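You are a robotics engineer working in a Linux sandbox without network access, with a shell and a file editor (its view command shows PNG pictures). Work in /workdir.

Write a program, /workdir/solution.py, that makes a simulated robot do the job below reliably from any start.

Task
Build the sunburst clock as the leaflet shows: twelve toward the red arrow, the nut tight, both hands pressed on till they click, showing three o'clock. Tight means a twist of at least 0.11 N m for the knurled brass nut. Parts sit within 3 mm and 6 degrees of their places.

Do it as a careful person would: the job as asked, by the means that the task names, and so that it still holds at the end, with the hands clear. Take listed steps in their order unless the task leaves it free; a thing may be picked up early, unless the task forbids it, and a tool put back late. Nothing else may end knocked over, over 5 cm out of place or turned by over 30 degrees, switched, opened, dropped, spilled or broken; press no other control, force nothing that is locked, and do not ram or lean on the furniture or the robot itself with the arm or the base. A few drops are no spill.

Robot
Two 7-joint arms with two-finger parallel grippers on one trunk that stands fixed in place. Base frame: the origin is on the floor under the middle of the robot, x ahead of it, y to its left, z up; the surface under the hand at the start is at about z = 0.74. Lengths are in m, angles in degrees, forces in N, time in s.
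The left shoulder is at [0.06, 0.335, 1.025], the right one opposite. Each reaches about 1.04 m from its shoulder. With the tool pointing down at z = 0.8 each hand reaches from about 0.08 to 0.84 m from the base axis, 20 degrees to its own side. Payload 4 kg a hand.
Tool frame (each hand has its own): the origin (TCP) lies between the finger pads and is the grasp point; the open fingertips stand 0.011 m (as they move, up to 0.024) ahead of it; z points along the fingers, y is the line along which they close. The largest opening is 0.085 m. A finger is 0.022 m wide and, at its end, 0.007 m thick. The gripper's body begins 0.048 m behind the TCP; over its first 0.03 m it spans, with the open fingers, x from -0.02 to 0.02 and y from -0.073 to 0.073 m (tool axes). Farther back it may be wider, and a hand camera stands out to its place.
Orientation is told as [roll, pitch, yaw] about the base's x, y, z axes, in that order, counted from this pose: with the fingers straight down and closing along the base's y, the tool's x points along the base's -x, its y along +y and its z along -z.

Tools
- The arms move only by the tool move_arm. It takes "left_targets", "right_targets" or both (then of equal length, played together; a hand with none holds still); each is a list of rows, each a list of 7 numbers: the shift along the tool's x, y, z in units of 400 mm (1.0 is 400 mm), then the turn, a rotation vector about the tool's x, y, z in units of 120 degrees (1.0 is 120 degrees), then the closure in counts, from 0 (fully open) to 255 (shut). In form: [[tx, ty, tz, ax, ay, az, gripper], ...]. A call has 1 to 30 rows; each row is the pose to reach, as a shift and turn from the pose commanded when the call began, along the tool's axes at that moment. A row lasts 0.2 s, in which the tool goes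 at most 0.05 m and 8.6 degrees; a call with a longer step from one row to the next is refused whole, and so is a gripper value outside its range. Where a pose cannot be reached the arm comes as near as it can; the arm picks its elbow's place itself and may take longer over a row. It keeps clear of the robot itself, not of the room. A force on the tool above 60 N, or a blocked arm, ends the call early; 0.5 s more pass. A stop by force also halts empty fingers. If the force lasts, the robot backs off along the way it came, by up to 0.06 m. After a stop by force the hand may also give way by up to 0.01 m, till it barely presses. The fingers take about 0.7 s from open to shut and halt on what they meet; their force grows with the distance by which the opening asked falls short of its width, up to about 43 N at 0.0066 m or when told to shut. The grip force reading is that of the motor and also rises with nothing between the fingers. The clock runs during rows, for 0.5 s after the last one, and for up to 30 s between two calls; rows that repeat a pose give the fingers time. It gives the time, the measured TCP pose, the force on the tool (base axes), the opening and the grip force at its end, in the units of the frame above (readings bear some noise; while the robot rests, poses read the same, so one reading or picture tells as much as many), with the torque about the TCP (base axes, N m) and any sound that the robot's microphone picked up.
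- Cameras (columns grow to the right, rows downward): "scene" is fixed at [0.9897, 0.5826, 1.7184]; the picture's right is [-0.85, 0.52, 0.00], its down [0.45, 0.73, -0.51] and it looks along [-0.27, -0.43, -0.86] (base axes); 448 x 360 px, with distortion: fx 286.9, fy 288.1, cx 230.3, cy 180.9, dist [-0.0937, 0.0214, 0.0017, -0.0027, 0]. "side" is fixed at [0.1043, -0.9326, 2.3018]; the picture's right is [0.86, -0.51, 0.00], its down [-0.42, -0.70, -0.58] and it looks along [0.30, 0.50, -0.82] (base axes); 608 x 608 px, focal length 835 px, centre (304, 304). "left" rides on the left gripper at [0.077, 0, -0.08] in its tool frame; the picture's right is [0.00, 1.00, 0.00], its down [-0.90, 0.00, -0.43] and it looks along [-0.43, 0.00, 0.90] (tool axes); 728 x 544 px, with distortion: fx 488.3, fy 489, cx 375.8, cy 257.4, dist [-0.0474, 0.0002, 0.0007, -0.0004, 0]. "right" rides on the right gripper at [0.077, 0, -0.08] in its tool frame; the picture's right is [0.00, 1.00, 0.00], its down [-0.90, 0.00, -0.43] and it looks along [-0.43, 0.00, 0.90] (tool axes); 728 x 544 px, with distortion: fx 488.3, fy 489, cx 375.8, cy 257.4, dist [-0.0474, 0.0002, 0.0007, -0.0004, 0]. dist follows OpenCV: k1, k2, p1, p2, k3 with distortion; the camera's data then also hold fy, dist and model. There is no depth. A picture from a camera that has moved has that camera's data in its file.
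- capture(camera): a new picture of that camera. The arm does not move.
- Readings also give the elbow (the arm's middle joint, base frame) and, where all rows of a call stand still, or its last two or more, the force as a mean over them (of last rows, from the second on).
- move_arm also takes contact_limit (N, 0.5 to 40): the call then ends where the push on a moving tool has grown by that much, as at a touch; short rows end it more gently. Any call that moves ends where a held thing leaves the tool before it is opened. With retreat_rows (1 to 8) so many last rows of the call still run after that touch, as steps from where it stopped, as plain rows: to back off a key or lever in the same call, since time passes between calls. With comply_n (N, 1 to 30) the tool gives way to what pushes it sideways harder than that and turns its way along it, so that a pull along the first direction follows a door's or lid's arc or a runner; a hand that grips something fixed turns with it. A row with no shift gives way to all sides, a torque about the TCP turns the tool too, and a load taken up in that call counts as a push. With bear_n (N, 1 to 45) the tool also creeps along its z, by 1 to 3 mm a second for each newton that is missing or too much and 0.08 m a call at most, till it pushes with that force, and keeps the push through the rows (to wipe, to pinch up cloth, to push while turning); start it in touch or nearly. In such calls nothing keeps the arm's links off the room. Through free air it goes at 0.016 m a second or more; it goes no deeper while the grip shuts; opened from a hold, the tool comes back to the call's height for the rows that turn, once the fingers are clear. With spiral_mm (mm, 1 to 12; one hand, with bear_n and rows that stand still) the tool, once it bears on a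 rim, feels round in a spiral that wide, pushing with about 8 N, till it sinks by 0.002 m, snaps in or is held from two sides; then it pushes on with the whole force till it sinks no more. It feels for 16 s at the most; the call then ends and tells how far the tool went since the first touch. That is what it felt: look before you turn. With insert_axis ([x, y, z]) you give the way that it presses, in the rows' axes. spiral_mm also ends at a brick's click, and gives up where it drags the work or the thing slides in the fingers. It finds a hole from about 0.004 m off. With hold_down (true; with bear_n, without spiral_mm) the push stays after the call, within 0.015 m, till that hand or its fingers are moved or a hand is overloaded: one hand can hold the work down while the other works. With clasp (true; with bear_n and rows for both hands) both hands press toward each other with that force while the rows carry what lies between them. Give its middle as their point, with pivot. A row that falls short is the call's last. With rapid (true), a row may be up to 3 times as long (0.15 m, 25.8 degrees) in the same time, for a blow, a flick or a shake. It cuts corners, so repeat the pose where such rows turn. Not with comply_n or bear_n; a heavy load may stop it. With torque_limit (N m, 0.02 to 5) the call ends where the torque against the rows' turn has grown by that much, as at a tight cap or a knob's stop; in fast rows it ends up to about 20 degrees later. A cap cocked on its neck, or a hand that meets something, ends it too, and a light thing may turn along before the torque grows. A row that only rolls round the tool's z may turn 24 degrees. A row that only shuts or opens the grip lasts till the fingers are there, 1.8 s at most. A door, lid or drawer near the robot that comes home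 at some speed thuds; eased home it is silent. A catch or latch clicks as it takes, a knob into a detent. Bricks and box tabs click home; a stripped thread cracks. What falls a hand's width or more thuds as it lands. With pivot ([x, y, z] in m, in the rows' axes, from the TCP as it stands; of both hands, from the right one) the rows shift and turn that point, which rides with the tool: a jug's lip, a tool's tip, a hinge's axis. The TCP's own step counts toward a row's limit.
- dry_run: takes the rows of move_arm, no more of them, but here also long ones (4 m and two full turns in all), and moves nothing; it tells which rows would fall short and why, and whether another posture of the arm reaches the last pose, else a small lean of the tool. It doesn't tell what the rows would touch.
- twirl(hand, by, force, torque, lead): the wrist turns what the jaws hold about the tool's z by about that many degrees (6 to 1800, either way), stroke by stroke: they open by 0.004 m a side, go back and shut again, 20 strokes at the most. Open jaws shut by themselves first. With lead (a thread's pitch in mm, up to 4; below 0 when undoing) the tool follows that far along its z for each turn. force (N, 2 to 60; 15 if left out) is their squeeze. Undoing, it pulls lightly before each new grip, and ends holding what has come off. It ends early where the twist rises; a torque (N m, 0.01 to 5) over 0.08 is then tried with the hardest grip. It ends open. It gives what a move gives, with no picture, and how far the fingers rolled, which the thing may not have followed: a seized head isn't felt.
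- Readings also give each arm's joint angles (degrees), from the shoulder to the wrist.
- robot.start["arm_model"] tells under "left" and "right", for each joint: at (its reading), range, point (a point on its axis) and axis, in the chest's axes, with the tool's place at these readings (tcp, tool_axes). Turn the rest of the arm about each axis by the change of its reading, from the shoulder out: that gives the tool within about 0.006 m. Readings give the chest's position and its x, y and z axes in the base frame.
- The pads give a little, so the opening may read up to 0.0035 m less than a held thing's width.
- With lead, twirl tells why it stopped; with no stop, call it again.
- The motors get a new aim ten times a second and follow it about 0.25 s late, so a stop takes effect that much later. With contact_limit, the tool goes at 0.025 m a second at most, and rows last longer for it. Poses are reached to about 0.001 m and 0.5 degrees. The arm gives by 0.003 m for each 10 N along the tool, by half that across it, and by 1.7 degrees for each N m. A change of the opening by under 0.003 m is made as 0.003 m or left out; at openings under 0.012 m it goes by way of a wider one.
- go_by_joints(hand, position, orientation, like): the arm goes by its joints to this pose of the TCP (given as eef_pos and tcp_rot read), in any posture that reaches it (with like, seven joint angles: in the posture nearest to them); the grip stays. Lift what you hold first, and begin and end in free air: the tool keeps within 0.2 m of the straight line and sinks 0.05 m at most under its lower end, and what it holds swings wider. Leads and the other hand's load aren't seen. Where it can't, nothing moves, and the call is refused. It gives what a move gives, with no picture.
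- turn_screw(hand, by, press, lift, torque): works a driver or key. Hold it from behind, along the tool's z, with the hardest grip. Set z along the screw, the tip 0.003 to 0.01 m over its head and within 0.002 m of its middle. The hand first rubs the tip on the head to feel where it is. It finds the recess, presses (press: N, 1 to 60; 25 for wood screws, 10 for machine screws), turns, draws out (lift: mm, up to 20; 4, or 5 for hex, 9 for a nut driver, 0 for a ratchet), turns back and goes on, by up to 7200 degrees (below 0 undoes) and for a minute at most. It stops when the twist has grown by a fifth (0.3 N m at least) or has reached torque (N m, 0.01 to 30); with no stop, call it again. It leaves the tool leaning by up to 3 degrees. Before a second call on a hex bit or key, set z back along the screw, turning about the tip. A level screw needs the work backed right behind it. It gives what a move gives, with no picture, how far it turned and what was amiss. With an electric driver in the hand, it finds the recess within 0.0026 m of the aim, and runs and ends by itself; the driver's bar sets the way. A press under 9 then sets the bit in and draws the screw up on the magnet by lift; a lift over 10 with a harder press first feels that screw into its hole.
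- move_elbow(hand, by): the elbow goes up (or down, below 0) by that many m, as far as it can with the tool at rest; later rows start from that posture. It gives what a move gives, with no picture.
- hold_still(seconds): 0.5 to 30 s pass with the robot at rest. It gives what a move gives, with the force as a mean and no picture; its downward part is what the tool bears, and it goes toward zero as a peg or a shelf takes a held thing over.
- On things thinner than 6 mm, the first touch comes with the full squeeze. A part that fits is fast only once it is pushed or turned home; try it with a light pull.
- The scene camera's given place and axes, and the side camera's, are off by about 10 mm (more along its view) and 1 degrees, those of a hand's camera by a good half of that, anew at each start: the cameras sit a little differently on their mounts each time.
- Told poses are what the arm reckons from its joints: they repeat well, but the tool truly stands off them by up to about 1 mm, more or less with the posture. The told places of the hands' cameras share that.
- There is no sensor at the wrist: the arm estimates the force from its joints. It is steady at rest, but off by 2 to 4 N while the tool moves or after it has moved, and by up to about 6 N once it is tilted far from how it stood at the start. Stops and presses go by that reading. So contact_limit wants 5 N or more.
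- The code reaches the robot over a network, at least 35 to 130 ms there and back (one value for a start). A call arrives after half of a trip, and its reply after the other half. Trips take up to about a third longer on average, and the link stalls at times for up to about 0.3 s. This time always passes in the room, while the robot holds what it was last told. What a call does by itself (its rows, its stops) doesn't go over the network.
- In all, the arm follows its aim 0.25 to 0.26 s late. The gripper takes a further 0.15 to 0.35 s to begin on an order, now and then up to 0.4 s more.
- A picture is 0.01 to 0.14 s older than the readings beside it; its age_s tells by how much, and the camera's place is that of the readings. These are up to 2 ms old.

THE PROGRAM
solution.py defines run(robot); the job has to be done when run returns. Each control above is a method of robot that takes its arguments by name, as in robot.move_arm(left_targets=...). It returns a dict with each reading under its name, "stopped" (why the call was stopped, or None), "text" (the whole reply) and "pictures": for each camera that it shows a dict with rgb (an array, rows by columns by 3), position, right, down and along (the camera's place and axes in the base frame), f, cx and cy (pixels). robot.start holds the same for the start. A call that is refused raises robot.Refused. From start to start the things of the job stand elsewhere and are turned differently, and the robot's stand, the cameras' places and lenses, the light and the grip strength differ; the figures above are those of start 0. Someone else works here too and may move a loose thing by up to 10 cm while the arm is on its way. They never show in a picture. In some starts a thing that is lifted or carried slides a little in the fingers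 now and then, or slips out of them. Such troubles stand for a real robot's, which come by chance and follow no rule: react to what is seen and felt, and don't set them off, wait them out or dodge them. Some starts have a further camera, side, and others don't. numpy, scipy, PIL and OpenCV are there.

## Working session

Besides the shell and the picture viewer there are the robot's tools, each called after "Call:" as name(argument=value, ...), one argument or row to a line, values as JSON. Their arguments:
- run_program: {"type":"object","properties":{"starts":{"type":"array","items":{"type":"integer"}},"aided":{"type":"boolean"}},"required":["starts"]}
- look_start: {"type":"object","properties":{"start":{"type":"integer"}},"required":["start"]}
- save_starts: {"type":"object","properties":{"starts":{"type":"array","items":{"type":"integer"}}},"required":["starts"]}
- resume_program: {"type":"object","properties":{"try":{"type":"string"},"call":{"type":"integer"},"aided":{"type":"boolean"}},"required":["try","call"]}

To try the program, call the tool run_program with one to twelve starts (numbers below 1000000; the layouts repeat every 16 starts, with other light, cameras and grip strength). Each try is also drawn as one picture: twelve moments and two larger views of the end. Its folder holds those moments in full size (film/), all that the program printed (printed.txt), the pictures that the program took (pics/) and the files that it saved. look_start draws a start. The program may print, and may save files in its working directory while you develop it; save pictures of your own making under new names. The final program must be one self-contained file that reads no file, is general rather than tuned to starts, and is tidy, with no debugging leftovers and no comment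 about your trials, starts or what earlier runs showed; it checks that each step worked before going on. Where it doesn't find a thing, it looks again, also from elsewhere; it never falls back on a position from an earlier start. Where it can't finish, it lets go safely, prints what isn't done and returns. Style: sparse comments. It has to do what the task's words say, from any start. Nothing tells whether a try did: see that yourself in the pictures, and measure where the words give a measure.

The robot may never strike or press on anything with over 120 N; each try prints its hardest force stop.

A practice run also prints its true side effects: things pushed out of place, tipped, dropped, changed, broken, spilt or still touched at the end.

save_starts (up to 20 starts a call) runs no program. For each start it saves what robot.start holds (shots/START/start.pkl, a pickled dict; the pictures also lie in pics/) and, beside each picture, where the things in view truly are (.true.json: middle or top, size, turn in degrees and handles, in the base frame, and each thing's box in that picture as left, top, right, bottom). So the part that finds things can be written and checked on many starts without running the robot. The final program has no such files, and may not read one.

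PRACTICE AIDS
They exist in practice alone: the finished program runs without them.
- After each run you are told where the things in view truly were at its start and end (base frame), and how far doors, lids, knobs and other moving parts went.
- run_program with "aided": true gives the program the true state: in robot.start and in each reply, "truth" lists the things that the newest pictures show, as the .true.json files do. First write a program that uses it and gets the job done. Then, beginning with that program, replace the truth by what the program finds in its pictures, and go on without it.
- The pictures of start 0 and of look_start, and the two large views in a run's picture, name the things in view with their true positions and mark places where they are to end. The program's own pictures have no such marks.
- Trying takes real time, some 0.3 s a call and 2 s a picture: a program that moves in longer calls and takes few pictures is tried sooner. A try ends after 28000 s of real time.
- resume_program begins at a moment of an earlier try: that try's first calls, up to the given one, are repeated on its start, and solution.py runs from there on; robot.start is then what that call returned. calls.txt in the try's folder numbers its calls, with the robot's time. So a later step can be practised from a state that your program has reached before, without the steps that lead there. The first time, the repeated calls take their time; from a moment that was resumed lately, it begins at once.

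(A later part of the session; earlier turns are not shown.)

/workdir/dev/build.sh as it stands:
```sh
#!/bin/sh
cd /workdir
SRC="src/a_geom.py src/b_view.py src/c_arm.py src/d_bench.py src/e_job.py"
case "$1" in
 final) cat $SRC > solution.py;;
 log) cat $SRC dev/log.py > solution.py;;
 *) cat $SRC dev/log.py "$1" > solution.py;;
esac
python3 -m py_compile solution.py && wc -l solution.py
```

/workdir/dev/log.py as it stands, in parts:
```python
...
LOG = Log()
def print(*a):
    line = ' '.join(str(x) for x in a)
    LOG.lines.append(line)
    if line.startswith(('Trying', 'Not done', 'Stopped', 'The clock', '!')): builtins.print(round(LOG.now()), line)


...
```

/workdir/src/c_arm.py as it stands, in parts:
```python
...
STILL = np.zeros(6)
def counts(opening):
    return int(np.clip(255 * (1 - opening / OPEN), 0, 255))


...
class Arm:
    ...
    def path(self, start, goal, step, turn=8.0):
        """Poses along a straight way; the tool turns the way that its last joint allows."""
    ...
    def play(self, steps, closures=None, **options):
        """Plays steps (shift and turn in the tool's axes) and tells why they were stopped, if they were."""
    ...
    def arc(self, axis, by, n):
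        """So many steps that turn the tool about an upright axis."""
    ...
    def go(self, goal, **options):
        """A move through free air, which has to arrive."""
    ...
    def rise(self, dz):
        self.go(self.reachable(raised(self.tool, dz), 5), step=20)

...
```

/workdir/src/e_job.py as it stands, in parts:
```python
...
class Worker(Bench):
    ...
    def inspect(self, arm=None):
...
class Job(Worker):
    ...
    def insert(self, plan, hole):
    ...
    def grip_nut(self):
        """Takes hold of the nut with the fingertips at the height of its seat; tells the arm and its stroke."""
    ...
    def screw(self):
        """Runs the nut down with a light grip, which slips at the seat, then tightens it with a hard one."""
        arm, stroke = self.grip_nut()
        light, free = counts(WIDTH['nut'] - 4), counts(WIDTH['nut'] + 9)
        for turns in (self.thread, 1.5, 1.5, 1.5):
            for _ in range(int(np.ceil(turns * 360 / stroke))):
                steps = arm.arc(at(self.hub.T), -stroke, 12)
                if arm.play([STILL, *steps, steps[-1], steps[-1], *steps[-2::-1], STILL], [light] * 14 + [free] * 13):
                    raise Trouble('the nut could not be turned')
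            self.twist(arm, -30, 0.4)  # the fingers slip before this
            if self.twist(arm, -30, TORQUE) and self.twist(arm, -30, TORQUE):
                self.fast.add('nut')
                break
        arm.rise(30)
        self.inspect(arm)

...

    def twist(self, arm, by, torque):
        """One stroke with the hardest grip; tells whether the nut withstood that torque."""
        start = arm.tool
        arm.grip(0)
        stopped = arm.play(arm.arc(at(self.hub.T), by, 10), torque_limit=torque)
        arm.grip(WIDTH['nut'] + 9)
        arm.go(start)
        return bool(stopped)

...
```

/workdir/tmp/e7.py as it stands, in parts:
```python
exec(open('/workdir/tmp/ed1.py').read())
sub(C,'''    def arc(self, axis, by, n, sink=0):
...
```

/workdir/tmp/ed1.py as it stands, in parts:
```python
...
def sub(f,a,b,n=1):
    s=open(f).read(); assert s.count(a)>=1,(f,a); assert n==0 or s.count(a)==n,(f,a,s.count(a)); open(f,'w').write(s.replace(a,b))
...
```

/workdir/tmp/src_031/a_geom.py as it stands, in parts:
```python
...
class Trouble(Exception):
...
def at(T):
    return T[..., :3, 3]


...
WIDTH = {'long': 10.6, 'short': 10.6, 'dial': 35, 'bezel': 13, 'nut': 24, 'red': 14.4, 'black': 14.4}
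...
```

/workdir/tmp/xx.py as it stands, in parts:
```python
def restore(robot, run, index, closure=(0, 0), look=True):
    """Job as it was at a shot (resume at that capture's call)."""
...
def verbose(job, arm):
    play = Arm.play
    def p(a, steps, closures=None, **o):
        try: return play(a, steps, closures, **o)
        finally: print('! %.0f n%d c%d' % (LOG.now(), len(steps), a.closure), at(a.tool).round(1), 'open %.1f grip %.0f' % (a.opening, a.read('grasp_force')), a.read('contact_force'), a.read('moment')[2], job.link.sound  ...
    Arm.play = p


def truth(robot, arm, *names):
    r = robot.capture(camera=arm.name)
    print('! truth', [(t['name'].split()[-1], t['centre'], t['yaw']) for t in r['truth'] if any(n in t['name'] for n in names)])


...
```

```bash
cd /workdir && cat src/a_geom.py src/b_view.py; cat dev/log.py dev/restore.py; ls runs | tail -20
```

```text
"""Builds the sunburst clock. Lengths are in mm and angles in degrees; a pose is a 4x4 matrix."""
import re
from contextlib import suppress
from functools import cached_property

import cv2
import numpy as np
from numpy.linalg import inv, norm
from scipy.ndimage import gaussian_filter1d
from scipy.spatial.transform import Rotation


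class Trouble(Exception):
    pass


# ---------------------------------------------------------------- geometry

DOWN = np.diag([1.0, -1.0, -1.0, 1.0])


def wrap(a):
    return (a + 180) % 360 - 180


def sin(a):
    return np.sin(np.radians(a))


def cos(a):
    return np.cos(np.radians(a))


def bearing(v):
    return np.degrees(np.arctan2(v[..., 1], v[..., 0]))


def pose(x=0, y=0, z=0, yaw=0, roll=0, pitch=0):
    """One pose, or an array of them if the arguments are arrays."""
    args = np.stack(np.broadcast_arrays(x, y, z, yaw, roll, pitch), -1).astype(float)
    flat = args.reshape(-1, 6)
    T = np.tile(np.eye(4), (len(flat), 1, 1))
    T[:, :3, :3] = Rotation.from_euler('ZXY', flat[:, 3:], degrees=True).as_matrix()
    T[:, :3, 3] = flat[:, :3]
    return T.reshape(args.shape[:-1] + (4, 4))


def turned(vector, shift=(0, 0, 0)):
    T = np.eye(4)
    T[:3, :3] = Rotation.from_rotvec(vector, degrees=True).as_matrix()
    T[:3, 3] = shift
    return T


def rotvec(T):
    return Rotation.from_matrix(T[:3, :3]).as_rotvec(degrees=True)


def moved(T, shift):
    T = T.copy()
    T[..., :3, 3] += shift
    return T


def raised(T, dz):
    return moved(T, (0, 0, dz))


def place(T, points):
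    return points @ np.swapaxes(T[..., :3, :3], -1, -2) + T[..., None, :3, 3]


def at(T):
    return T[..., :3, 3]


def yaw_of(T):
    return bearing(T[..., :3, 0])


def heading(T):
    """Where the camera side of a tool points, whatever the tool's lean."""
    return np.degrees(np.arctan2(T[..., 1, 0] + T[..., 0, 1], T[..., 0, 0] - T[..., 1, 1]))


def tilt(T):
    return np.degrees(np.arccos(np.clip(np.abs(T[..., 2, 2]), 0, 1)))


def grid(*axes):
    return [a.ravel() for a in np.meshgrid(*axes, indexing='ij')]


def ring(r, z, n=60):
    a = np.arange(n) * 360 / n
    return np.stack([r * cos(a), r * sin(a), np.full(n, float(z))], -1)


def lathe(*profile):
    return np.vstack([ring(r, z) for r, z in profile])


def rod(*profile):
    return lathe(*profile)[:, [2, 0, 1]]


def box(x, y, z, step=1e9):
    axes = [np.linspace(a, b, int(np.ceil(abs(b - a) / step)) + 1) for a, b in (x, y, z)]
    return np.stack(grid(*axes), -1)


def kite(z, *outline):
    return np.array([(x, s * y, z) for x, y in outline for s in (1, -1)], float)


# ---------------------------------------------------------------- the kit

NAMES = {'long': 'long gold rays', 'short': 'short brown rays', 'dial': 'dial', 'bezel': 'bezel',
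         'nut': 'nut', 'red': 'short red hand', 'black': 'long black hand', 'hub': 'hub'}
HUB_RADIUS, HUB_HEIGHT, HOLE_Z, HOLE_DEPTH, PIN_TOP = 70, 38, -10, 27.5, 38
HALF = {'long': 56.5, 'short': 40.5}
HOLES = {'long': (0, 90, 180, -90), 'short': (45, 135, -135, -45)}
RAY_FOR = {hole: kind for kind in HOLES for hole in HOLES[kind]}
SLOTS, REST_Z = (-78, -26, 26, 78), 17.5
SEAT = {'dial': 0, 'bezel': 0, 'nut': 13, 'red': 23, 'black': 31}
LOOSE = {'dial': 0, 'bezel': 0, 'nut': 19, 'red': 24, 'black': 32}  # before screwing or pressing
POINTS_TO = {'dial': 0, 'red': -90, 'black': 0}
HANDS = 'red', 'black'
WIDTH = {'long': 10.6, 'short': 10.6, 'dial': 35, 'bezel': 13, 'nut': 24, 'red': 14.4, 'black': 14.4}
TIP_FLOOR = {'dial': 5.2, 'bezel': 4.5, 'nut': 1.6, 'red': 2.2, 'black': 2.2}


def ray_shape(half, stick, cap):
    return [(stick, rod((3.8, -half), (5.3, 2 - half), (5.3, half - 13))),
            (cap, rod((6.8, half - 13), (8, half - 11.5), (8, half - 2), (6, half)))]


def rest_shape(half, rails):
    return [('warm', box((-half, half), (-100, 100), (0, 5)))] + \
           [(None, box((u - 3.5, u + 3.5), (-100, 100), (5, 12))) for u in rails] + \
           [(None, box((u - 3.5, u + 3.5), (y - 11.5, y + 11.5), (12, 18))) for u in rails for y in SLOTS]


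# Convex pieces with their colours, from the bottom up. A part's x is where its cap, blade, twelve or arrow points.
SHAPES = {
    'hub': [('warm', lathe((70, -20), (70, 0))),
            ('red', kite(0, (52.3, 8.5), (69.3, 0))),
            ('red', kite(0, (27.5, 3), (53, 3))),
            (None, lathe((3.85, 0), (3.85, 22), (1.7, PIN_TOP)))],
    'long': ray_shape(HALF['long'], 'gold', 'white'),
    'short': ray_shape(HALF['short'], 'brown', 'red'),
    'long rest': rest_shape(49, (-37.5, 37.5)),
    'short rest': rest_shape(33, (-22, 22)),
    'dial': [('white', lathe((56, 0), (56, 3))),
             ('red', kite(3, (44.7, 5.4), (55, 0))),
             ('gold', lathe((17.5, 3), (17.5, 13)))],
    'bezel': [('warm', lathe((69.5, 0), (69.5, 9), (66, 12))), ('gap', ring(57, 5))],
    'nut': [('gold', lathe((12, 0), (12, 8)))],
    'red': [('red', kite(0.8, (6, 1.8), (24, 5.25), (34.5, 0))), ('red', lathe((7.2, 0), (7.2, 8)))],
    'black': [('dark', kite(0.8, (6, 1.5), (35.5, 4), (50.5, 0))), ('dark', lathe((7.2, 0), (7.2, 8)))],
}
ARC = np.vstack([ring(r, z, 24)[:2] for r in (57, 70) for z in (0, 12)])
SOLIDS = {kind: [points for _, points in pieces] for kind, pieces in SHAPES.items()}
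SOLIDS['bezel'] = [place(pose(yaw=a), ARC) for a in range(0, 360, 15)]


class Thing:
    def __init__(self, kind, T):
        self.kind, self.T = kind, T

    def solids(self):
        return [place(self.T, points) for points in SOLIDS[self.kind]]

    def points(self):
        points = np.vstack(SOLIDS[self.kind])
        if self.kind in HALF:
            half = HALF[self.kind]
            points = np.vstack([points[::5], box((-half, half), (-3.7, 3.7), (-3.7, 3.7), 8)])
        return points


# ---------------------------------------------------------------- the gripper

CAMERA, SIGHT = np.array([77.0, 0.0, -80.0]), np.array([-sin(25), 0, cos(25)])
OPEN = 85.2


def tip_z(opening):
    """How far the fingertips stand ahead of the TCP."""
    return np.sqrt(57 ** 2 - (opening / 2 - 6.3) ** 2) - 33


def gripper(opening, step=1e9):
    y, z = opening / 2, tip_z(opening)
    finger = [box((-11, 11), (y, y + 7.5), (z - 38, z), step),
              box((-12, 12), (y + 6, y + 14), (z - 40, z - 9), step),
              box((-14, 14), (y, y + 20), (z - 62, z - 38), 2 * step),
              box((-14, 14), (y + 15, y + 45), (z - 66, z - 44), 2 * step)]
    return finger + [points * (1, -1, 1) for points in finger]


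BODY = np.vstack([box((-20, 20), (-73, 73), (-48, -48), 7), ring(44, -78, 40), box((40, 100), (-25, 25), (-62, -62), 7)])


def hand_points(*openings):
    return np.vstack([points for o in openings for points in gripper(o, 6)] + [BODY])


def fingers_at(z, turn, pitch, opening, back):
    """The pose of a leaning tool whose lowest corner is at that height, set back toward that corner."""
    return pose(0, 0, z + (11 - back) * sin(pitch), turn, 0, -pitch) @ DOWN @ pose(back, 0, -tip_z(opening))


def boss_grasp(kind, turn, pitch):
    return fingers_at(TIP_FLOOR[kind], turn, pitch, WIDTH[kind], np.clip(pitch / 2 - 3, 0, 6))


def grasps(kind):
    """Tool poses in the part's frame from which it can be gripped, with a cost for each."""
    if kind in HALF:
        along = (4, 9, -3, 15) if kind == 'long' else (3, -1, 6, 9, 13)
        u, side, pitch, roll, past = grid(along, (0, 180), range(-10, 36, 5), range(-25, 26, 5), (6, 4))
        G = pose(u, 0, 0, side, roll, -pitch) @ DOWN @ pose(z=past - tip_z(WIDTH[kind]))
        return G, side / 30 + np.abs(u - 4) / 8 + (6 - past)
    turn, pitch = grid(range(0, 360, 10), (0, 2, 4, 6, 9, 12, 15, 18, 22, 26, 30, 35, 40))
    if kind != 'bezel':
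        return boss_grasp(kind, turn, pitch), pitch / 8
    turn, pitch, side = [np.tile(a, 2) for a in (turn, pitch)] + [np.repeat((90, -90), len(turn))]
    steep = pitch > 22  # only good for fetching it nearer
    G = fingers_at(TIP_FLOOR[kind] - 2.5 * steep, side, pitch, WIDTH[kind], 5 * steep)
    return pose(yaw=turn) @ pose(63.2) @ G, pitch / 4 + 40 * steep


GRASPS = {kind: grasps(kind) for kind in WIDTH}


class Relief:
    """Heights of what stands on the table, in cells of 1 mm."""
    CORNER, SIZE = np.array([300, -800]), (800, 1600)

    def __init__(self, things, ground):
        solids = [points for thing in things for points in thing.solids()]
        self.z = np.full(self.SIZE, ground, np.float32)
        for points in sorted(solids, key=lambda p: p[:, 2].max()):
            outline = cv2.convexHull(np.round(points[:, 1::-1] - self.CORNER[::-1]).astype(np.int32))
            cv2.fillConvexPoly(self.z, outline, float(points[:, 2].max()))
        self.grown = {}

    def clearance(self, T, points, margin):
        """The least height of the points over everything within the margin, for each pose."""
        if margin not in self.grown:
            self.grown[margin] = cv2.dilate(self.z, cv2.getStructuringElement(cv2.MORPH_ELLIPSE, (2 * margin + 1,) * 2))
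        if T.ndim > 2 and len(T) > 200:
            return np.concatenate([self.clearance(some, points, margin) for some in np.array_split(T, len(T) // 100)])
        P = place(T.astype(np.float32), points.astype(np.float32))
        i, j = [np.clip(P[..., k] - self.CORNER[k] + 0.5, 0, self.SIZE[k] - 1).astype(int) for k in (0, 1)]
        return (P[..., 2] - self.grown[margin][i, j]).min(-1)

    def crowding(self, T, points):
        """No cost with room to spare, an infinite one for a collision."""
        cost = np.where(self.clearance(T, points, 1) < 0.8, np.inf, 0)
        for margin, fine in ((2, 4), (4, 2), (7, 1)):
            free = np.isfinite(cost)
            cost[free] += fine * (self.clearance(T[free], points, margin) < 1.2)
        return cost


# ---------------------------------------------------------------- pictures

def rows(x, ys, z, step):
    return np.vstack([box(x, (y, y), (z, z), step) for y in ys])


def rings(radii, z, n):
    return np.vstack([ring(r, z, n) for r in radii])


def stick_pattern(colour, half):
    inner = rows((half - 16, 2 - half), (-2.5, 2.5), 0, 6)
    end = rows((3 - half, 7 - half), (-2, 2), 0, 4), rows((-3 - half, -6 - half), (-2, 2), 0, 3)
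    return [(colour, inner, rows((3 - half, half - 16), (y,), 0, 6)) for y in (-8.5, 8.5)] + [(colour, *end)]


def rest_pattern(half):
    inner = rows((6 - half, half - 6), (0, -47, 47, -93, 93), 5, half / 2)
    beside = np.vstack([box((half + 7,) * 2, (-95, 95), (5, 5), 13), rows((5 - half, half - 5), (108,), 5, 9)])
    return [('warm', inner, beside * (side, side, 1)) for side in (1, -1)]


def hand_pattern(colour, start, end, flank):
    return [(colour, ring(4.8, 5, 8), ring(11.5, 4, 14)[1:]),
            (colour, rows((start, end), (-1, 1), 0.8, 3), rows((start, end), (-flank, flank), 0.8, 3))]


def cap_pattern(colour, half, step):
    cap, around = [ring(r, 0, 10) + (half - 6.5, 0, 0) for r in (3.5, 13)]
    return colour, cap, np.vstack([around, rows((half - 16, half - 56), (0,), 0, step)])


# For each kind of thing: colours, each with points that have it and points that do not.
PATTERNS = {
    'hub': [('warm', rings((25, 47, 64), -1, 16)[::-1], ring(80, -9, 36)),
            ('red', rows((32, 62), (0,), 0, 5), rows((32, 62), (-13, 13), 0, 10))],
    'rim': [('warm', rings((61, 66), 0, 24), ring(80, -5, 48))],
    'dial': [('gold', rings((10, 14), 8, 10), ring(25, 5, 16)),
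             ('white', ring(30, 3, 16), ring(13, 8, 8)),
             ('red', rows((47, 50), (-1, 1), 3, 3), rows((48, 48), (-11, 11), 3, 1))],
    'bezel': [('braid', rings((61, 66), 6, 24), rings((50, 77), 6, 24))],
    'nut': [('warm', rings((7.5, 9.5), 5, 10), ring(16, 4, 16))],
    'red': hand_pattern('red', 15, 29, 8),
    'black': hand_pattern('dark', 20, 42, 7),
    'long': [*stick_pattern('gold', HALF['long']), cap_pattern('white', HALF['long'], 4)],
    'short': [cap_pattern('red', HALF['short'], 40), *stick_pattern('brown', HALF['short'])],
    'long rest': rest_pattern(49),
    'short rest': rest_pattern(33),
}
FLANKS = {'long': PATTERNS['long'][:2], 'short': PATTERNS['short'][1:3]}
ENDS = {'long': [('gold', rows((38, 42), (-2, 2), 0, 1), rows((45, 49), (-2, 2), 0, 1))], 'short': PATTERNS['short'][:1]}
MOUNTED = {**PATTERNS, 'black': hand_pattern('ink', 20, 42, 7)}
ANY_TURN = np.arange(0, 360, 4.0)
# The step and the turns of a search, and the score that is enough.
SEARCH = {'hub': (6, ANY_TURN, 0.3), 'long rest': (6, ANY_TURN[:45], 0.35), 'short rest': (6, ANY_TURN[:45], 0.35),
          'dial': (3, ANY_TURN, 0.4), 'bezel': (3, [0], 0.5), 'long': (2.5, ANY_TURN, 0.4), 'short': (2, ANY_TURN, 0.4),
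          'nut': (2, [0], 0.7), 'red': (1.5, ANY_TURN, 0.6), 'black': (2, ANY_TURN, 0.68)}
WORK_AREA = (430, 1000), (-650, 650)
FLAT = (5, 5, 0, 5, 0, 0)  # how far a pose may stray in x, y, z, yaw, roll and pitch


def ramp(x, low, high):
    return np.clip((x - low) / (high - low), 0, 1)


class Camera:
    def __init__(self):
        self.error = np.zeros(6)  # of its mount: shift and turn
        self.tint = None          # the colour that the table has in its pictures


class View:
    """A hand camera's picture, freed from distortion."""

    def __init__(self, picture, camera, tool, opening):
        self.K = np.array([[picture['f'], 0, picture['cx']], [0, picture.get('fy', picture['f']), picture['cy']], [0, 0, 1]])
        self.rgb = cv2.undistort(np.array(picture['rgb'], np.uint8), self.K, np.array(picture.get('dist', np.zeros(5)), float))
        self.camera, self.tool, self.opening = camera, tool, opening
        self.told = np.eye(4)
        self.told[:3, :3] = Rotation.from_matrix(np.array([picture[k] for k in ('right', 'down', 'along')]).T).as_matrix()
        self.told[:3, 3] = place(tool, CAMERA[None])[0]
        if camera.tint is None:
            colours = np.log(cv2.blur(np.float32(self.rgb), (7, 7)) + 8).reshape(-1, 3)
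            bluest = np.argsort(colours[:, 0] - colours[:, 2])[len(colours) // 20:len(colours) // 3]
            camera.tint = colours[bluest].mean(0) - colours[bluest].mean()

    @property
    def T(self):
        return self.told @ turned(self.camera.error[3:], self.camera.error[:3])

    def pixel(self, points, T=np.eye(4)):
        M = (self.K @ (inv(self.T) @ T)[..., :3, :]).astype(np.float32)
        h = M[..., :3] @ points.T.astype(np.float32) + M[..., 3:]
        return np.swapaxes(h[..., :2, :] / np.maximum(h[..., 2:, :], 1), -1, -2)

    def scale(self, T):
        """Pixels to the millimetre at a pose."""
        return self.K[0, 0] / max((inv(self.T) @ T)[2, 3], 50)

    def pick(self, image, uv):
        u, v = [np.clip(uv[..., k] + 0.5, 0, image.shape[1 - k] - 1).astype(np.int32) for k in (0, 1)]
        return image[v, u]

    @cached_property
    def layers(self):
        rgb = np.float32(self.rgb)
        r, g, b = np.moveaxis(np.log(cv2.GaussianBlur(rgb, (0, 0), 0.8) + 8) - self.camera.tint, -1, 0)
        rg, gb, light = r - g, g - b, (r + g + b) / 3
        shade = cv2.morphologyEx(cv2.blur(light, (7, 7)), cv2.MORPH_CLOSE, np.ones((75, 75))) - light
< truncated lines 377-409 >
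...e picture agrees with the pattern at each pose and each turn of it, from 0 to about 1."""
        seen = self.open_area(covers)
        score = np.ones(len(poses) * len(turns), np.float32)
        for colour, *sets in pattern:
            image = np.dstack([self.share(colour) * seen, seen])
            left = np.flatnonzero(score > 0.1)
            for chosen in np.array_split(left, len(left) // 5000 + 1):
                T = poses[chosen // len(turns)] @ turns[chosen % len(turns)]
                inner, outer = [self.pick(image, self.pixel(points, T)).mean(1) + (0, 1e-6) for points in sets]
                contrast = inner[:, 0] / inner[:, 1] - outer[:, 0] / outer[:, 1]
                score[chosen] *= np.interp(contrast, (0, 1, 3), (0, 1, 1.1)) * ramp(np.minimum(inner, outer)[:, 1], 0.1, 0.6)
        return score * (score > 0.1)

    def best(self, pattern, poses, covers=()):
        poses = poses.reshape(-1, 4, 4)
        score = self.match(pattern, poses, covers)
        good = poses[score >= 0.97 * score.max()]
        return score.max(), good[norm(good - good.mean(0), axis=(1, 2)).argmin()]

    def search(self, kind, z, covers=(), area=WORK_AREA):
        """Scores and poses of the things of a kind that seem to lie at that height."""
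        step, turns, enough = SEARCH[kind]
        colour, inner, _ = PATTERNS[kind][0]
        x, y = grid(*[np.arange(*span, step) for span in area])
        uv = self.pixel(np.c_[x, y, np.full(len(x), z + inner[0, 2])])
        hit = self.pick(self.share(colour) * self.open_area(covers), uv) > 0.6
        spots, turns = pose(x[hit], y[hit], z), pose(yaw=turns) @ pose(*-inner[0, :2])
        score = self.match(PATTERNS[kind], spots, covers, turns).reshape(len(spots), len(turns))
        found = []
        while len(found) < 6 and score.size and score.max() > enough / 2:
            i, j = np.unravel_index(score.argmax(), score.shape)
            first = spots[i] @ turns[j]
            T = self.refine(SHAPES[kind], first, FLAT, covers)
            found.append((max(score[i, j], *self.match(PATTERNS[kind], T[None], covers)), T))
            i, j = np.nonzero(score)
            score[i, j] *= norm(at(spots)[i] + at(turns)[j] - at(first), axis=1) > 6 * step
        return [(score, T) for score, T in found if score > enough]

    def edges(self, pieces, T, width, covers=()):
        """For each piece: the points of its outline that are in sight, their normals, and the edges near them."""
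        for k, (colour, points) in enumerate(pieces):
            if colour is None:
                continue
            uv = self.pixel(points, T)
            hull = cv2.convexHull(np.ascontiguousarray(uv), returnPoints=False)[:, 0]
            hull = np.r_[hull, hull[0]]
            sides = np.diff(uv[hull], axis=0)
            length = np.r_[0, np.cumsum(norm(sides, axis=1))]
            along = np.arange(0, length[-1], max(2.5, length[-1] / 200))
            P = np.stack([np.interp(along, length, axis) for axis in points[hull].T], -1)
            tangent = sides[np.searchsorted(length, along, 'right') - 1]
            tangent /= norm(tangent, axis=1)[:, None]
            normal = tangent[:, ::-1] * (1, -1)

            offsets = np.arange(-width - 2, width + 2.1, 0.5)
            lines = self.pixel(P, T)[:, None] + offsets[:, None] * normal[:, None]
            profile = sum(self.contrast(colour, lines + s * tangent[:, None]) for s in (-1, 0, 1)) / 3
            fall = -2 * gaussian_filter1d(profile, 1.6, axis=1, order=1, mode='nearest')
            fall = norm(fall, axis=2) if fall.ndim == 3 else fall
            others = [place(T, p) for j, (c, p) in enumerate(pieces) if j > k or j < k and c == colour]
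            seen = self.pick(self.open_area([*covers, *others]), lines)
            i, j = np.arange(len(P)), (fall * seen)[:, 4:-4].argmax(1) + 4
            a, b, c = fall[i, j - 1], fall[i, j], fall[i, j + 1]
            edge = lines[i, j] + normal * (0.25 * (a - c) / np.minimum(a - 2 * b + c, -1e-6))[:, None]
            edge[(b < a) | (b < c) | (b < 3) | ~seen[i, j]] = np.nan
            yield np.c_[P, normal, edge][seen[:, len(offsets) // 2]]

    def agreement(self, pieces, T):
        """For each piece in sight, the share of its outline along which an edge runs."""
        near = 0.6 * self.scale(T)
        return [np.mean(norm(self.pixel(e[:, :3], T) - e[:, 5:], axis=1) < near)
                for e in self.edges(pieces, T, 2 * near) if len(e) > 25] or [0]

    def refine(self, pieces, T, spread, covers=(), reach=4, pivot=None):
        """The pose near T at which the outline fits best; it strays along and about the axes of the pivot."""
        pivot = T if pivot is None else pivot

        def scene(x):
            return [(self, pieces, pivot @ pose(*x) @ inv(pivot) @ T)]

        widths = np.geomspace(max(reach * self.scale(T), 3), 2.5, 3)
        return scene(adjust(scene, np.array(spread), widths, covers))[0][2]


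def adjust(scene, spread, widths, covers=()):
    """Fits outlines to edges. scene(x) lists views with pieces and poses; spread is how far x is likely to stray."""
    x = np.zeros(len(spread))
    for width in widths:
        found = [np.vstack(list(view.edges(pieces, T, width, covers))) for view, pieces, T in scene(x * spread)]
        found = [e[np.isfinite(e[:, 5])] for e in found]

        def misses(x):
            return np.concatenate([((view.pixel(e[:, :3], T) - e[:, 5:]) * e[:, 3:5]).sum(1)
                                   for (view, _, T), e in zip(scene(x * spread), found)])

        for _ in range(4):
            miss = misses(x)
            J = np.stack([(misses(x + 0.02 * e) - miss) / 0.02 for e in np.eye(len(x))], 1)
            JW = J.T / (1 + (miss / max(width / 4, 0.7)) ** 2) * min(1, 30 * len(found) / max(len(miss), 1))
            x = x - np.linalg.solve(JW @ J + np.eye(len(x)), JW @ miss + x)
    return x * spread


def calibrate(views, hub):
    """Finds the errors of the cameras' mounts, and with them the hub's true place."""
    cameras = list({view.camera: None for view in views})

    def scene(x):
        own = dict(zip(cameras, x[1:].reshape(-1, 8)))
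        for camera in cameras:
            camera.error = own[camera][2:]
        return [(view, SHAPES['hub'][:1], moved(hub, (*own[view.camera][:2], x[0]))) for view in views]

    spread = np.array([20] + [20, 20, 7, 7, 7, 0.6, 0.6, 0.6] * len(cameras))
    return scene(adjust(scene, spread, (50, 30, 12, 6, 3)))[0][2]


import pickle, traceback, builtins


class Log:
    def __init__(self):
        self.lines, self.shots, self.job, self.stack = [], [], None, []

    def now(self):
        if not self.job: return 0
        return self.job.link.reply['time_s']

    def attach(self, robot):
        log = self
        init = Worker.__init__
        def made(job, robot):
            init(job, robot); log.job = job
        Worker.__init__ = made
        vinit = View.__init__
        def seen(v, picture, camera, tool, opening):
            vinit(v, picture, camera, tool, opening)
            j = log.job; arm = [a for a in j.arms if a.camera is camera][0]
            pic = dict(picture); pic['rgb'] = cv2.imencode('.png', np.asarray(pic['rgb']))[1]
            log.shots.append(dict(tag=log.stack[-1] if log.stack else '', arm=arm.name, pic=pic, tool=tool, opening=opening, truth=None, time=log.now(),
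                                  held=arm.held and (arm.held.kind, arm.hold.copy()), world=log.world(), error=camera.error.copy(), tint=camera.tint))
            log.lines.append('      shot %d %s' % (len(log.shots) - 1, log.shots[-1]['tag']))
        View.__init__ = seen
        call = Link.call
        log.calls = 0
        def called(link, name, **a):
            r = call(link, name, **a)
            extra = [l for l in r['text'].split('\n') if 'heard' in l or 'spiral' in l or 'first touch' in l]
            if r['stopped'] or extra: log.lines.append('      %.0f %s %s' % (log.now(), str(r['stopped'])[:110], extra))
            return r
        Link.call = called
        go = Arm.go
        def went(arm, goal, **o):
            try: go(arm, goal, **o)
            except Trouble as t:
                miss = inv(arm.tool) @ goal
                print('! go', arm.name, at(goal).round(), round(heading(goal)), round(tilt(goal)), 'miss', at(miss).round(1), rotvec(miss).round(1), arm.read('joint angles').round())
                log.lines.append(arm.link.reply['text'][-500:])
                raise
        Arm.go = went
        move = Arm.move
        log.forces = []
        def moving(arm, goal, **o):
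            before = arm.tool
            r = move(arm, goal, **o)
            if log.stack[-1:] == ['insert'] and arm.held and o.get('settle'):
                T = arm.tool @ arm.hold
                log.forces.append('%.1f(%.1f)' % (arm.read('contact_force') @ T[:3, 0], (at(arm.tool) - at(goal)) @ T[:3, 0]))
            if log.stack[-1:] == ['seat'] and arm.held: log.forces.append('%.1f,%.1f,%.1f' % tuple(at(arm.tool) - at(goal)))
            if log.stack[-1:] == ['shove']: print('     shove', at(arm.tool).round(), round(tilt(arm.tool)), arm.read('contact_force').round(1))
            return r
        Arm.move = moving
        for name in ('overview', 'prepare', 'inspect', 'reach_for', 'carry', 'insert', 'seat', 'turn', 'screw', 'push_home', 'put_aside', 'put_away', 'press', 'loosen', 'twist', 'take_stock', 'find_again', 'shove', 'bare_length'):
            self.trace(name)

    def world(self):
        j = self.job
        return j.hub and dict(hub=j.hub.T.copy(), loose=[(t.kind, t.T) for t in j.loose], fitted={k: (t.kind, t.T) for k, t in j.fitted.items()}, fast=set(j.fast), table=j.table)

    def trace(self, name):
        f = getattr(Job, name); log = self
        def g(job, *a, **k):
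            p = a[0] if a else None
            if name == 'reach_for':
                T = p.thing.T @ p.grasp
                print('%4.0f take %s %s c%.0f %s %.0f/%.0f' % (log.now(), p.thing.kind, p.arm.name[0], p.cost, at(p.thing.T).round().astype(int), tilt(T), tilt(p.goal @ p.grasp)))
            elif name in ('insert', 'turn', 'screw', 'loosen', 'push_home', 'put_aside', 'put_away', 'press'):
                print('%4.0f' % log.now(), name, *[x for x in a if isinstance(x, (str, int))])
            if name == 'carry': hold = p.hold
            if name == 'find_again': before = a[1].T
            if name == 'twist': h0 = heading(p.tool); grip = Arm.grip; marks = []; p.grip = lambda o: (marks.append((round(float(wrap(heading(p.tool) - h0))), float(p.read('grasp_force')), float(p.read('moment')[2]))), grip(p, o))
            log.stack.append(name)
            try: r = f(job, *a, **k)
            finally:
                log.stack.pop()
                if name == 'seat': print('     seat', *log.forces); log.forces.clear()
            if name == 'bare_length': print('     lane', r)
            if name == 'insert': print('     forces', *log.forces); log.forces.clear()
            if name == 'carry': print('     held', (at(p.hold) - at(hold)).round(1), round(float(tilt(inv(hold) @ p.hold)), 1))
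            if name == 'twist': del p.grip; print('     tighten', a[2], marks[0][2], marks[-1], r)
            if name == 'find_again': print('     again', r, (at(a[1].T) - at(before)).round(1), round(float(wrap(yaw_of(a[1].T) - yaw_of(before))), 1))
            if name == 'prepare': print('     cams', *[x.camera.error.round(1) for x in job.arms], 'hub', at(job.hub.T).round(1))
            if name == 'take_stock': print('     stock', *['%s%s' % (t.kind, at(t.T).round().astype(int)) for t in job.loose], 'lacking', [k for k in KIT if job.lacking(k)])
            if name == 'inspect':
                print('     hub', at(job.hub.T)[:2].round(1), '%.1f' % yaw_of(job.hub.T),
                      *['%s:%.1f' % (key, job.misfit(key)[0, 3] if key in RAY_FOR else norm(at(job.misfit(key))[:2]) if key in ('bezel', 'nut') else yaw_of(job.misfit(key))) for key in job.fitted])
            return r
        setattr(Job, name, g)

    def dump(self):
        import resource; self.lines.append('peak MB %d' % (resource.getrusage(resource.RUSAGE_SELF).ru_maxrss // 1024))
        open('log.txt', 'w').write('\n'.join(self.lines) + '\n')
        pickle.dump(self.shots, open('shots.pkl', 'wb'))


LOG = Log()


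def print(*a):
    line = ' '.join(str(x) for x in a)
    LOG.lines.append(line)
    if line.startswith(('Trying', 'Not done', 'Stopped', 'The clock', '!')): builtins.print(round(LOG.now()), line)


_run = run


def run(robot):
    LOG.attach(robot)
    try:
        (globals().get('experiment') or _run)(robot)
    except Exception:
        print('! crash', traceback.format_exc()[-900:])
    finally:
        LOG.dump()


def restore(robot, run, index, closure=(0, 0), look=True):
    """Job as it was at a shot (resume at that capture's call)."""
    S = pickle.load(open('/workdir/runs/%s/shots.pkl' % run, 'rb')); s = S[index]; w = s['world']
    if 'time_s' not in robot.start or 'arm_model' not in robot.start: builtins.print('! keys', list(robot.start)[:40])
    job = Job(robot)
    job.table = w['table']; job.hub = Thing('hub', w['hub'].copy()); job.loose = [Thing(k, T.copy()) for k, T in w['loose']]
    job.fitted = {key: Thing(k, T.copy()) for key, (k, T) in w['fitted'].items()}; job.fast = set(w['fast'])
    arms = {a.name: a for a in job.arms}
    for t in S[:index + 1]: arms[t['arm']].camera.error = t['error']; arms[t['arm']].camera.tint = t['tint']
    for a, c in zip(job.arms, closure): a.closure = c; a.parked = a.name != s['arm']
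    def view(t):
        p = dict(t['pic']); p['rgb'] = cv2.imdecode(p['rgb'], 1); return View(p, arms[t['arm']].camera, t['tool'], t['opening'])
    for t in S[:index]:
        if t['tag'] == 'overview': job.note_bare(view(t))
    if s['tag'] == 'inspect': job.check_clock(view(s)); job.seen_by = arms[s['arm']]
    if s['held']: arms[s['arm']].held = Thing(s['held'][0], s['tool'] @ s['held'][1]); arms[s['arm']].hold = s['held'][1]
    LOG.shots.clear(); LOG.lines.clear()
    return job, arms[s['arm']]


def verbose(job, arm):
    play = Arm.play
    def p(a, steps, closures=None, **o):
        try: return play(a, steps, closures, **o)
        finally: print('! %.0f n%d c%d' % (LOG.now(), len(steps), a.closure), at(a.tool).round(1), 'open %.1f grip %.0f' % (a.opening, a.read('grasp_force')), a.read('contact_force'), a.read('moment')[2], job.link.sound or '')
    Arm.play = p


def truth(robot, arm, *names):
    r = robot.capture(camera=arm.name)
    print('! truth', [(t['name'].split()[-1], t['centre'], t['yaw']) for t in r['truth'] if any(n in t['name'] for n in names)])
033_start125
034_start131
034_start132
034_start134
034_start139
034_start141
034_start146
035_start141
036_start141
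037_start132
038_start132
039_start132
040_start132
041_start149
041_start151
041_start152
041_start153
041_start154
041_start156
041_start157
```

```bash
cd /workdir && grep -v shot runs/041_start149/log.txt | sed -n '/screw/,$p' | cut -c1-220 | head -70; echo; grep -n "light\|held thing" runs/041_start149/calls.txt | head; sed -n 1,3p runs/041_start149/calls.txt | cut -c1-200; wc -l runs/041_start149/calls.txt; cat dev/caps.py
```

```text
 716 screw
 716 take nut l c0 [744  51 792] 5/5
      938 stopped in row 5 (left hand): the held thing left the tool; the commanded pose is now the measured one []
Trying again: the nut could not be turned
     hub [744.6  51.1] -1.0 0:-2.1 -90:-1.9 180:-2.1 90:-2.3 45:-1.4 -45:-2.1 -135:1.1 135:-0.1 dial:-0.6 bezel:1.8 nut:0.0
     stock long rest[659 314 741] short rest[ 593 -260  741] red[587 -11 741] black[ 706 -410  741] lacking []
 960 screw
 960 take nut l c0 [745  51 792] 5/5
      983 stopped in row 7 (left hand): the held thing left the tool; the commanded pose is now the measured one []
Trying again: the nut could not be turned
     hub [744.8  51. ] -0.8 0:-2.2 -90:-1.8 180:-1.9 90:-2.3 45:-1.3 -45:-2.1 -135:1.2 135:0.2 dial:-0.6 bezel:1.8 nut:0.0
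     stock long rest[659 314 741] short rest[ 592 -260  741] red[587 -10 741] black[ 706 -410  741] lacking []
1005 screw
1005 take nut l c0 [745  51 792] 5/5
     tighten 0.4 0.04 (-30, 32.7, 0.37) False
      1257 stopped in row 6 (left hand): the torque grew by the amount asked; the commanded pose is now the measured one []
     tighten 0.15 0.01 (-12, 32.4, -0.06) True
      1262 stopped in row 6 (left hand): the torque grew by the amount asked; the commanded pose is now the measured one []
     tighten 0.15 0.16 (-15, 32.7, 0.15) True
     hub [744.4  51.3] -0.3 0:-1.6 -90:-1.7 180:-1.4 90:-1.1 45:-0.5 -45:-1.7 -135:2.4 135:0.6 dial:-1.0 bezel:1.6 nut:0.0
1270 take red l c6 [587 -10 741] 9/9
     again True [ 1.3 -0.3  0. ] 0.7
     held [-0.3  0.   0. ] 0.0
     hub [744.5  51.2] -0.3 0:-1.7 -90:-1.8 180:-1.4 90:-1.0 45:-0.6 -45:-1.8 -135:2.3 135:0.6 dial:-1.1 bezel:1.6 nut:0.0 red:0.2
     seat 0.0,0.9,0.4 0.0,-0.7,-0.1 -0.6,0.2,0.0 0.5,0.0,1.0
1302 press red
      1312 None ['heard: snap']
     hub [744.8  50.7] -0.1 0:-1.6 -90:-1.9 180:-1.5 90:-0.9 45:-0.6 -45:-1.9 -135:2.1 135:0.6 dial:-1.0 bezel:1.8 nut:0.0 red:0.1
     hub [744.5  51.1] -0.0 0:-1.3 -90:-2.1 180:-2.0 90:-0.9 45:-0.1 -45:-1.8 -135:1.8 135:0.4 dial:-1.0 bezel:1.8 nut:0.0 red:-0.1
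1331 take black r c7 [ 706 -410  741] 15/15
     again True [-0.  -0.4  0. ] 0.2
     held [-0.6  0.   0. ] 0.0
      1357 stopped in row 3 (right hand): the force on the tool changed by as much as was asked; the commanded pose now l []
      1360 stopped in row 3 (right hand): it sank and bears again, or is held from two sides; the commanded pose is now t ['the right tool went since the first touch: [-0.0007, -0.0013, -0.0053]']
     hub [744.8  51.8] 0.0 0:-1.5 -90:-1.2 180:-2.0 90:-1.8 45:-0.9 -45:-1.3 -135:2.4 135:-0.2 dial:-1.0 bezel:1.0 nut:0.0 red:-0.1 black:2.6
     seat -0.2,-0.6,0.6 -0.1,0.1,-0.7 0.1,0.2,-0.0 0.6,0.7,7.1 0.3,0.2,1.4
1366 turn black
1366 take black l c11 [745  52 811] 9/9
     hub [744.6  52. ] -0.0 0:-1.5 -90:-0.8 180:-1.6 90:-2.0 45:-1.1 -45:-1.1 -135:2.7 135:-0.1 dial:-4.0 bezel:0.8 nut:0.0 red:0.1 black:-5.2
1388 turn black
1388 take black l c11 [745  52 811] 9/9
     hub [744.7  51.9] 0.3 0:-1.5 -90:-0.9 180:-1.6 90:-1.8 45:-1.0 -45:-1.2 -135:2.6 135:0.0 dial:-4.0 bezel:0.8 nut:0.0 red:0.0 black:1.5
1404 press black
      1414 None ['heard: snap']
     hub [745.1  51. ] 1.0 0:-1.6 -90:-1.0 180:-1.7 90:-1.8 45:-1.1 -45:-1.4 -135:2.7 135:0.0 dial:-1.3 bezel:0.9 nut:0.0 red:-0.0 black:2.1
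The clock is built.
peak MB 198

1 4.7 s move_arm
2 6.5 s move_arm
3 11.1 s move_arm
663 runs/041_start149/calls.txt
import pickle,sys
run,a,b=sys.argv[1],float(sys.argv[2]),float(sys.argv[3])
S=pickle.load(open(f'/workdir/runs/{run}/shots.pkl','rb'))
caps=[int(l.split()[0]) for l in open(f'/workdir/runs/{run}/calls.txt') if 'capture' in l][-len(S):]
print([(i,s['tag'],s['arm'][0],s['time'],'resume at',caps[i]-1) for i,s in enumerate(S) if a<s['time']<b])
```

```bash
cd /workdir && for s in 149 151 152 153 154 156 157; do echo == $s; grep -E "tighten|take nut" runs/041_start$s/log.txt; done; ls runs/041_start149; python3 dev/caps.py 041_start149 700 1270; sed -n '/^[0-9]* 9[0-4][0-9]\./p' runs/041_start149/calls.txt
```

```text
== 149
  83 take nut l c15 [608  70 741] 0/0
 686 take nut l c2 [584 190 741] 6/6
 716 take nut l c0 [744  51 792] 5/5
 960 take nut l c0 [745  51 792] 5/5
1005 take nut l c0 [745  51 792] 5/5
     tighten 0.4 0.04 (-30, 32.7, 0.37) False
     tighten 0.15 0.01 (-12, 32.4, -0.06) True
     tighten 0.15 0.16 (-15, 32.7, 0.15) True
== 151
 569 take nut l c0 [749 478 741] 0/0
 599 take nut l c0 [696  49 792] 0/0
     tighten 0.4 0.03 (-30, 20.8, 0.19) False
     tighten 0.15 -0.02 (-6, 21.0, 0.03) True
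     tighten 0.15 0.02 (-18, 20.8, 0.02) True
== 152
 501 take nut l c1 [785 460 739] 4/4
 530 take nut l c0 [696  49 790] 0/0
     tighten 0.4 -0.29 (-30, 27.3, -0.1) False
     tighten 0.15 -0.16 (-1, 27.1, -0.03) True
     tighten 0.15 -0.06 (-1, 26.6, -0.13) True
== 153
 486 take nut l c3 [829 299 739] 12/12
 518 take nut l c0 [696  52 790] 0/0
     tighten 0.4 0.0 (-30, 26.7, 0.07) False
     tighten 0.15 0.0 (-1, 27.5, -0.09) True
     tighten 0.15 -0.08 (-3, 26.1, 0.06) True
== 154
 572 take nut l c6 [815  40 740] 18/18
 609 take nut r c0 [695 -50 791] 0/0
     tighten 0.4 -0.1 (-30, 23.6, 0.04) False
     tighten 0.15 0.01 (-1, 23.9, -0.1) True
     tighten 0.15 -0.1 (-4, 23.7, -0.14) True
== 156
 562 take nut l c6 [861 456 740] 18/18
 594 take nut l c0 [696  50 791] 0/0
     tighten 0.4 -0.09 (-30, 27.6, 0.13) False
     tighten 0.15 -0.16 (-1, 28.1, -0.07) True
     tighten 0.15 -0.06 (-13, 28.1, -0.03) True
== 157
 462 take nut l c0 [575 470 741] 0/0
 514 take nut l c0 [696  49 792] 0/0
     tighten 0.4 -0.11 (-18, 37.6, -0.16) True
     tighten 0.15 -0.12 (-2, 37.5, -0.13) True
     tighten 0.15 -0.1 (-3, 37.9, -0.22) True
calls.txt
film
film.png
log.txt
pics
printed.txt
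shots.pkl
solution.py
[(67, 'carry', 'l', 704.3, 'resume at', 416), (68, 'inspect', 'l', 716.3, 'resume at', 426), (69, 'inspect', 'l', 944.6, 'resume at', 469), (70, 'overview', 'l', 948.2, 'resume at', 471), (71, 'overview', 'l', 950.9, 'resume at', 473), (72, 'overview', 'r', 957.0, 'resume at', 476), (73, 'overview', 'r', 959.8, 'resume at', 478), (74, 'inspect', 'l', 989.1, 'resume at', 491), (75, 'overview', 'l', 992.6, 'resume at', 493), (76, 'overview', 'l', 995.4, 'resume at', 495), (77, 'overview', 'r', 1002.4, 'resume at', 498), (78, 'overview', 'r', 1005.2, 'resume at', 500)]
459 901.4 s move_arm
460 908.2 s move_arm
461 915.1 s move_arm
462 922.3 s move_arm
463 929.1 s move_arm
464 936.0 s move_arm
465 938.2 s move_arm
466 939.4 s move_arm
467 940.6 s move_arm
468 942.8 s move_arm
469 944.6 s move_arm
470 944.7 s capture
471 948.2 s move_arm
472 948.3 s capture
```

```bash
cd /workdir && cat tmp/ed1.py | head -20 && cp -r src tmp/src_041 && cat > tmp/ed.py <<'EOF'
import sys; sys.path.insert(0,'/workdir/tmp')
from ed1 import *
sub(J, '''        """Runs the nut down with a light grip, which slips at the seat, then tightens it with a hard one."""
        arm, stroke = self.grip_nut()
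        light, free = counts(WIDTH['nut'] - 4), counts(WIDTH['nut'] + 9)
        for turns in (self.thread, 1.5, 1.5, 1.5):
            for _ in range(int(np.ceil(turns * 360 / stroke))):
                steps = arm.arc(at(self.hub.T), -stroke, 12)
                if arm.play([STILL, *steps, steps[-1], steps[-1], *steps[-2::-1], STILL], [light] * 14 + [free] * 13):
                    raise Trouble('the nut could not be turned')
''', '''        arm, stroke = self.grip_nut()
        for turns in (self.thread, 1.5, 1.5, 1.5):
            for _ in range(int(np.ceil(turns * 360 / stroke))):
                self.spin(arm, -stroke)
''')
sub(J, '''    def twist(self, arm, by, torque):
''', '''    def spin(self, arm, by):
        """One stroke with a light grip, which slips once the nut is down."""
        start, steps = arm.tool, arm.arc(at(self.hub.T), by, 12)
        light, free = counts(WIDTH['nut'] - 4), counts(WIDTH['nut'] + 9)
        if stopped := arm.play([STILL, *steps, steps[-1], steps[-1], *steps[-2::-1], STILL], [light] * 14 + [free] * 13):
            arm.play([STILL], [free])
            if 'left the tool' not in stopped:
                raise Trouble('the nut could not be turned')
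            arm.go(start)

    def twist(self, arm, by, torque):
''')
EOF
python3 tmp/ed.py && cat > tmp/x.py <<'EOF'


def experiment(robot):
    job, arm = restore(robot, '041_start149', 69)
    job.thread = 3
    job.screw()
    builtins.print('\n'.join(l[:170] for l in LOG.lines if 'shot' not in l))
    truth(robot, arm, 'nut', 'dial')
    arm, _ = job.grip_nut()
    for t in (0.11, 0.15, 0.2, 0.25):
        job.twist(arm, -30, t)
        builtins.print(LOG.lines[-1])
        arm.rise(60); truth(robot, arm, 'nut'); arm, _ = job.grip_nut()
EOF
cat dev/restore.py tmp/x.py > tmp/xx.py; dev/build.sh tmp/xx.py
```

```text
import re
def sub(f,a,b,n=1):
    s=open(f).read(); assert s.count(a)>=1,(f,a); assert n==0 or s.count(a)==n,(f,a,s.count(a)); open(f,'w').write(s.replace(a,b))
A,B,C,D,J=['/workdir/src/'+x for x in('a_geom.py','b_view.py','c_arm.py','d_bench.py','e_job.py')]
1694 solution.py
```

Call:
resume_program(
  try="041_start149",
  call=469,
  aided=true,
)

```text
start 149: the program ran to its end; ended at 1143 s after 89 calls; force stops 0; side effects: ck nut is still touched; picture: runs/042_start149/film.png
truly, at the start (base frame, m): long gold ray middle [0.642, 0.389, 0.758], turned -75.0 degrees; long gold ray middle [0.656, 0.339, 0.758], turned -75.0 degrees; long gold ray middle [0.67, 0.289, 0.758], turned -75.0 degrees; long gold ray middle [0.683, 0.239, 0.758], turned -75.0 degrees; short brown ray middle [0.595, -0.183, 0.758], turned -90.0 degrees; short brown ray middle [0.595, -0.235, 0.758], turned -90.0 degrees; short brown ray middle [0.595, -0.287, 0.758], turned -90.0 degrees; short brown ray middle [0.595, -0.339, 0.758], turned -90.0 degrees; clock dial middle [0.878, 0.293, 0.747], turned 153.0 degrees; plaited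 bezel middle [0.745, -0.257, 0.746], turned 105.0 degrees; knurled brass nut middle [0.61, 0.07, 0.744], turned -97.0 degrees; short red hand middle [0.594, 0.001, 0.744], turned 62.0 degrees; long black hand middle [0.631, -0.064, 0.744], turned -69.0 degrees; ray rest middle [0.592, -0.261, 0.749], turned -90.0 degrees
truly, at the end (base frame, m): long gold ray middle [0.747, 0.151, 0.763], turned -3.0 degrees; long gold ray middle [0.645, 0.051, 0.765], turned 89.0 degrees; long gold ray middle [0.745, -0.048, 0.767], turned -179.0 degrees; long gold ray middle [0.844, 0.05, 0.766], turned -89.0 degrees; short brown ray middle [0.805, 0.109, 0.766], turned -44.0 degrees; short brown ray middle [0.682, -0.009, 0.765], turned 133.0 degrees; short brown ray middle [0.687, 0.111, 0.766], turned 43.0 degrees; short brown ray middle [0.803, -0.009, 0.766], turned -135.0 degrees; clock dial middle [0.745, 0.051, 0.785], turned -91.0 degrees; plaited bezel middle [0.745, 0.053, 0.784], turned -139.0 degrees; knurled brass nut middle [0.745, 0.05, 0.795], turned -14.0 degrees; short red hand middle [0.594, 0.001, 0.744], turned 62.0 degrees; long black hand middle [0.727, -0.412, 0.744], turned -92.0 degrees; clock hub middle [0.745, 0.05, 0.778], turned -91.0 degrees; leaflet middle [1.009, -0.033, 0.873], turned -97.0 degrees; ray rest middle [0.66, 0.313, 0.749], turned -75.0 degrees
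 945 screw
 945 take nut l c0 [745  51 792] 5/5
      1061 stopped in row 7 (left hand): the torque grew by the amount asked; the commanded pose is now the measured one []
     tighten 0.4 -0.11 (-18, 32.8, 0.02) True
      1066 stopped in row 3 (left hand): the torque grew by the amount asked; the commanded pose is now the measured one []
     tighten 0.15 -0.01 (-2, 32.9, 0.17) True
      1072 stopped in row 6 (left hand): the torque grew by the amount asked; the commanded pose is now the measured one []
     tighten 0.15 0.05 (-14, 33.0, 0.06) True
     hub [744.7  51.4] 0.0 0:-1.9 -90:-1.8 180:-1.7 90:-2.1 45:-1.2 -45:-2.0 -135:1.6 135:0.1 dial:-0.8 bezel:1.6 nut:0.0
1080 ! truth [('dial', [0.745, 0.051, 0.784], -91.0), ('nut', [0.745, 0.05, 0.795], -14.0)]
     tighten 0.11 0.04 (-15, 33.2, -0.09) True
1096 ! truth [('nut', [0.745, 0.05, 0.795], -14.0)]
     tighten 0.15 0.06 (-4, 33.0, 0.09) True
1109 ! truth [('nut', [0.745, 0.051, 0.795], -13.0)]
     tighten 0.2 0.03 (-5, 31.1, 0.12) True
1122 ! truth [('nut', [0.745, 0.05, 0.795], -14.0)]
     tighten 0.25 0.02 (-15, 32.7, -0.05) True
1136 ! truth [('nut', [0.745, 0.05, 0.795], -14.0)]
```

```bash
cd /workdir && cat > tmp/x.py <<'EOF'


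def experiment(robot):
    job, arm = restore(robot, '041_start149', 69)
    arm, stroke = job.grip_nut()
    play = Arm.play
    cut = [6, 12]
    def p(a, steps, closures=None, **o):
        if len(steps) == 27 and cut:
            n = cut.pop(0); play(a, steps[:n], closures[:n]); a.closure = closures[-1]
            return 'stopped in row 5 (left hand): the held thing left the tool'
        return play(a, steps, closures, **o)
    Arm.play = p
    verbose(job, arm)
    for k in range(4): job.spin(arm, -stroke)
    arm.rise(30); job.inspect(arm)
    builtins.print('\n'.join(l[:170] for l in LOG.lines if 'shot' not in l and not l.startswith('!')))
EOF
cat dev/restore.py tmp/x.py > tmp/xx.py; dev/build.sh tmp/xx.py
```

```text
1698 solution.py
```

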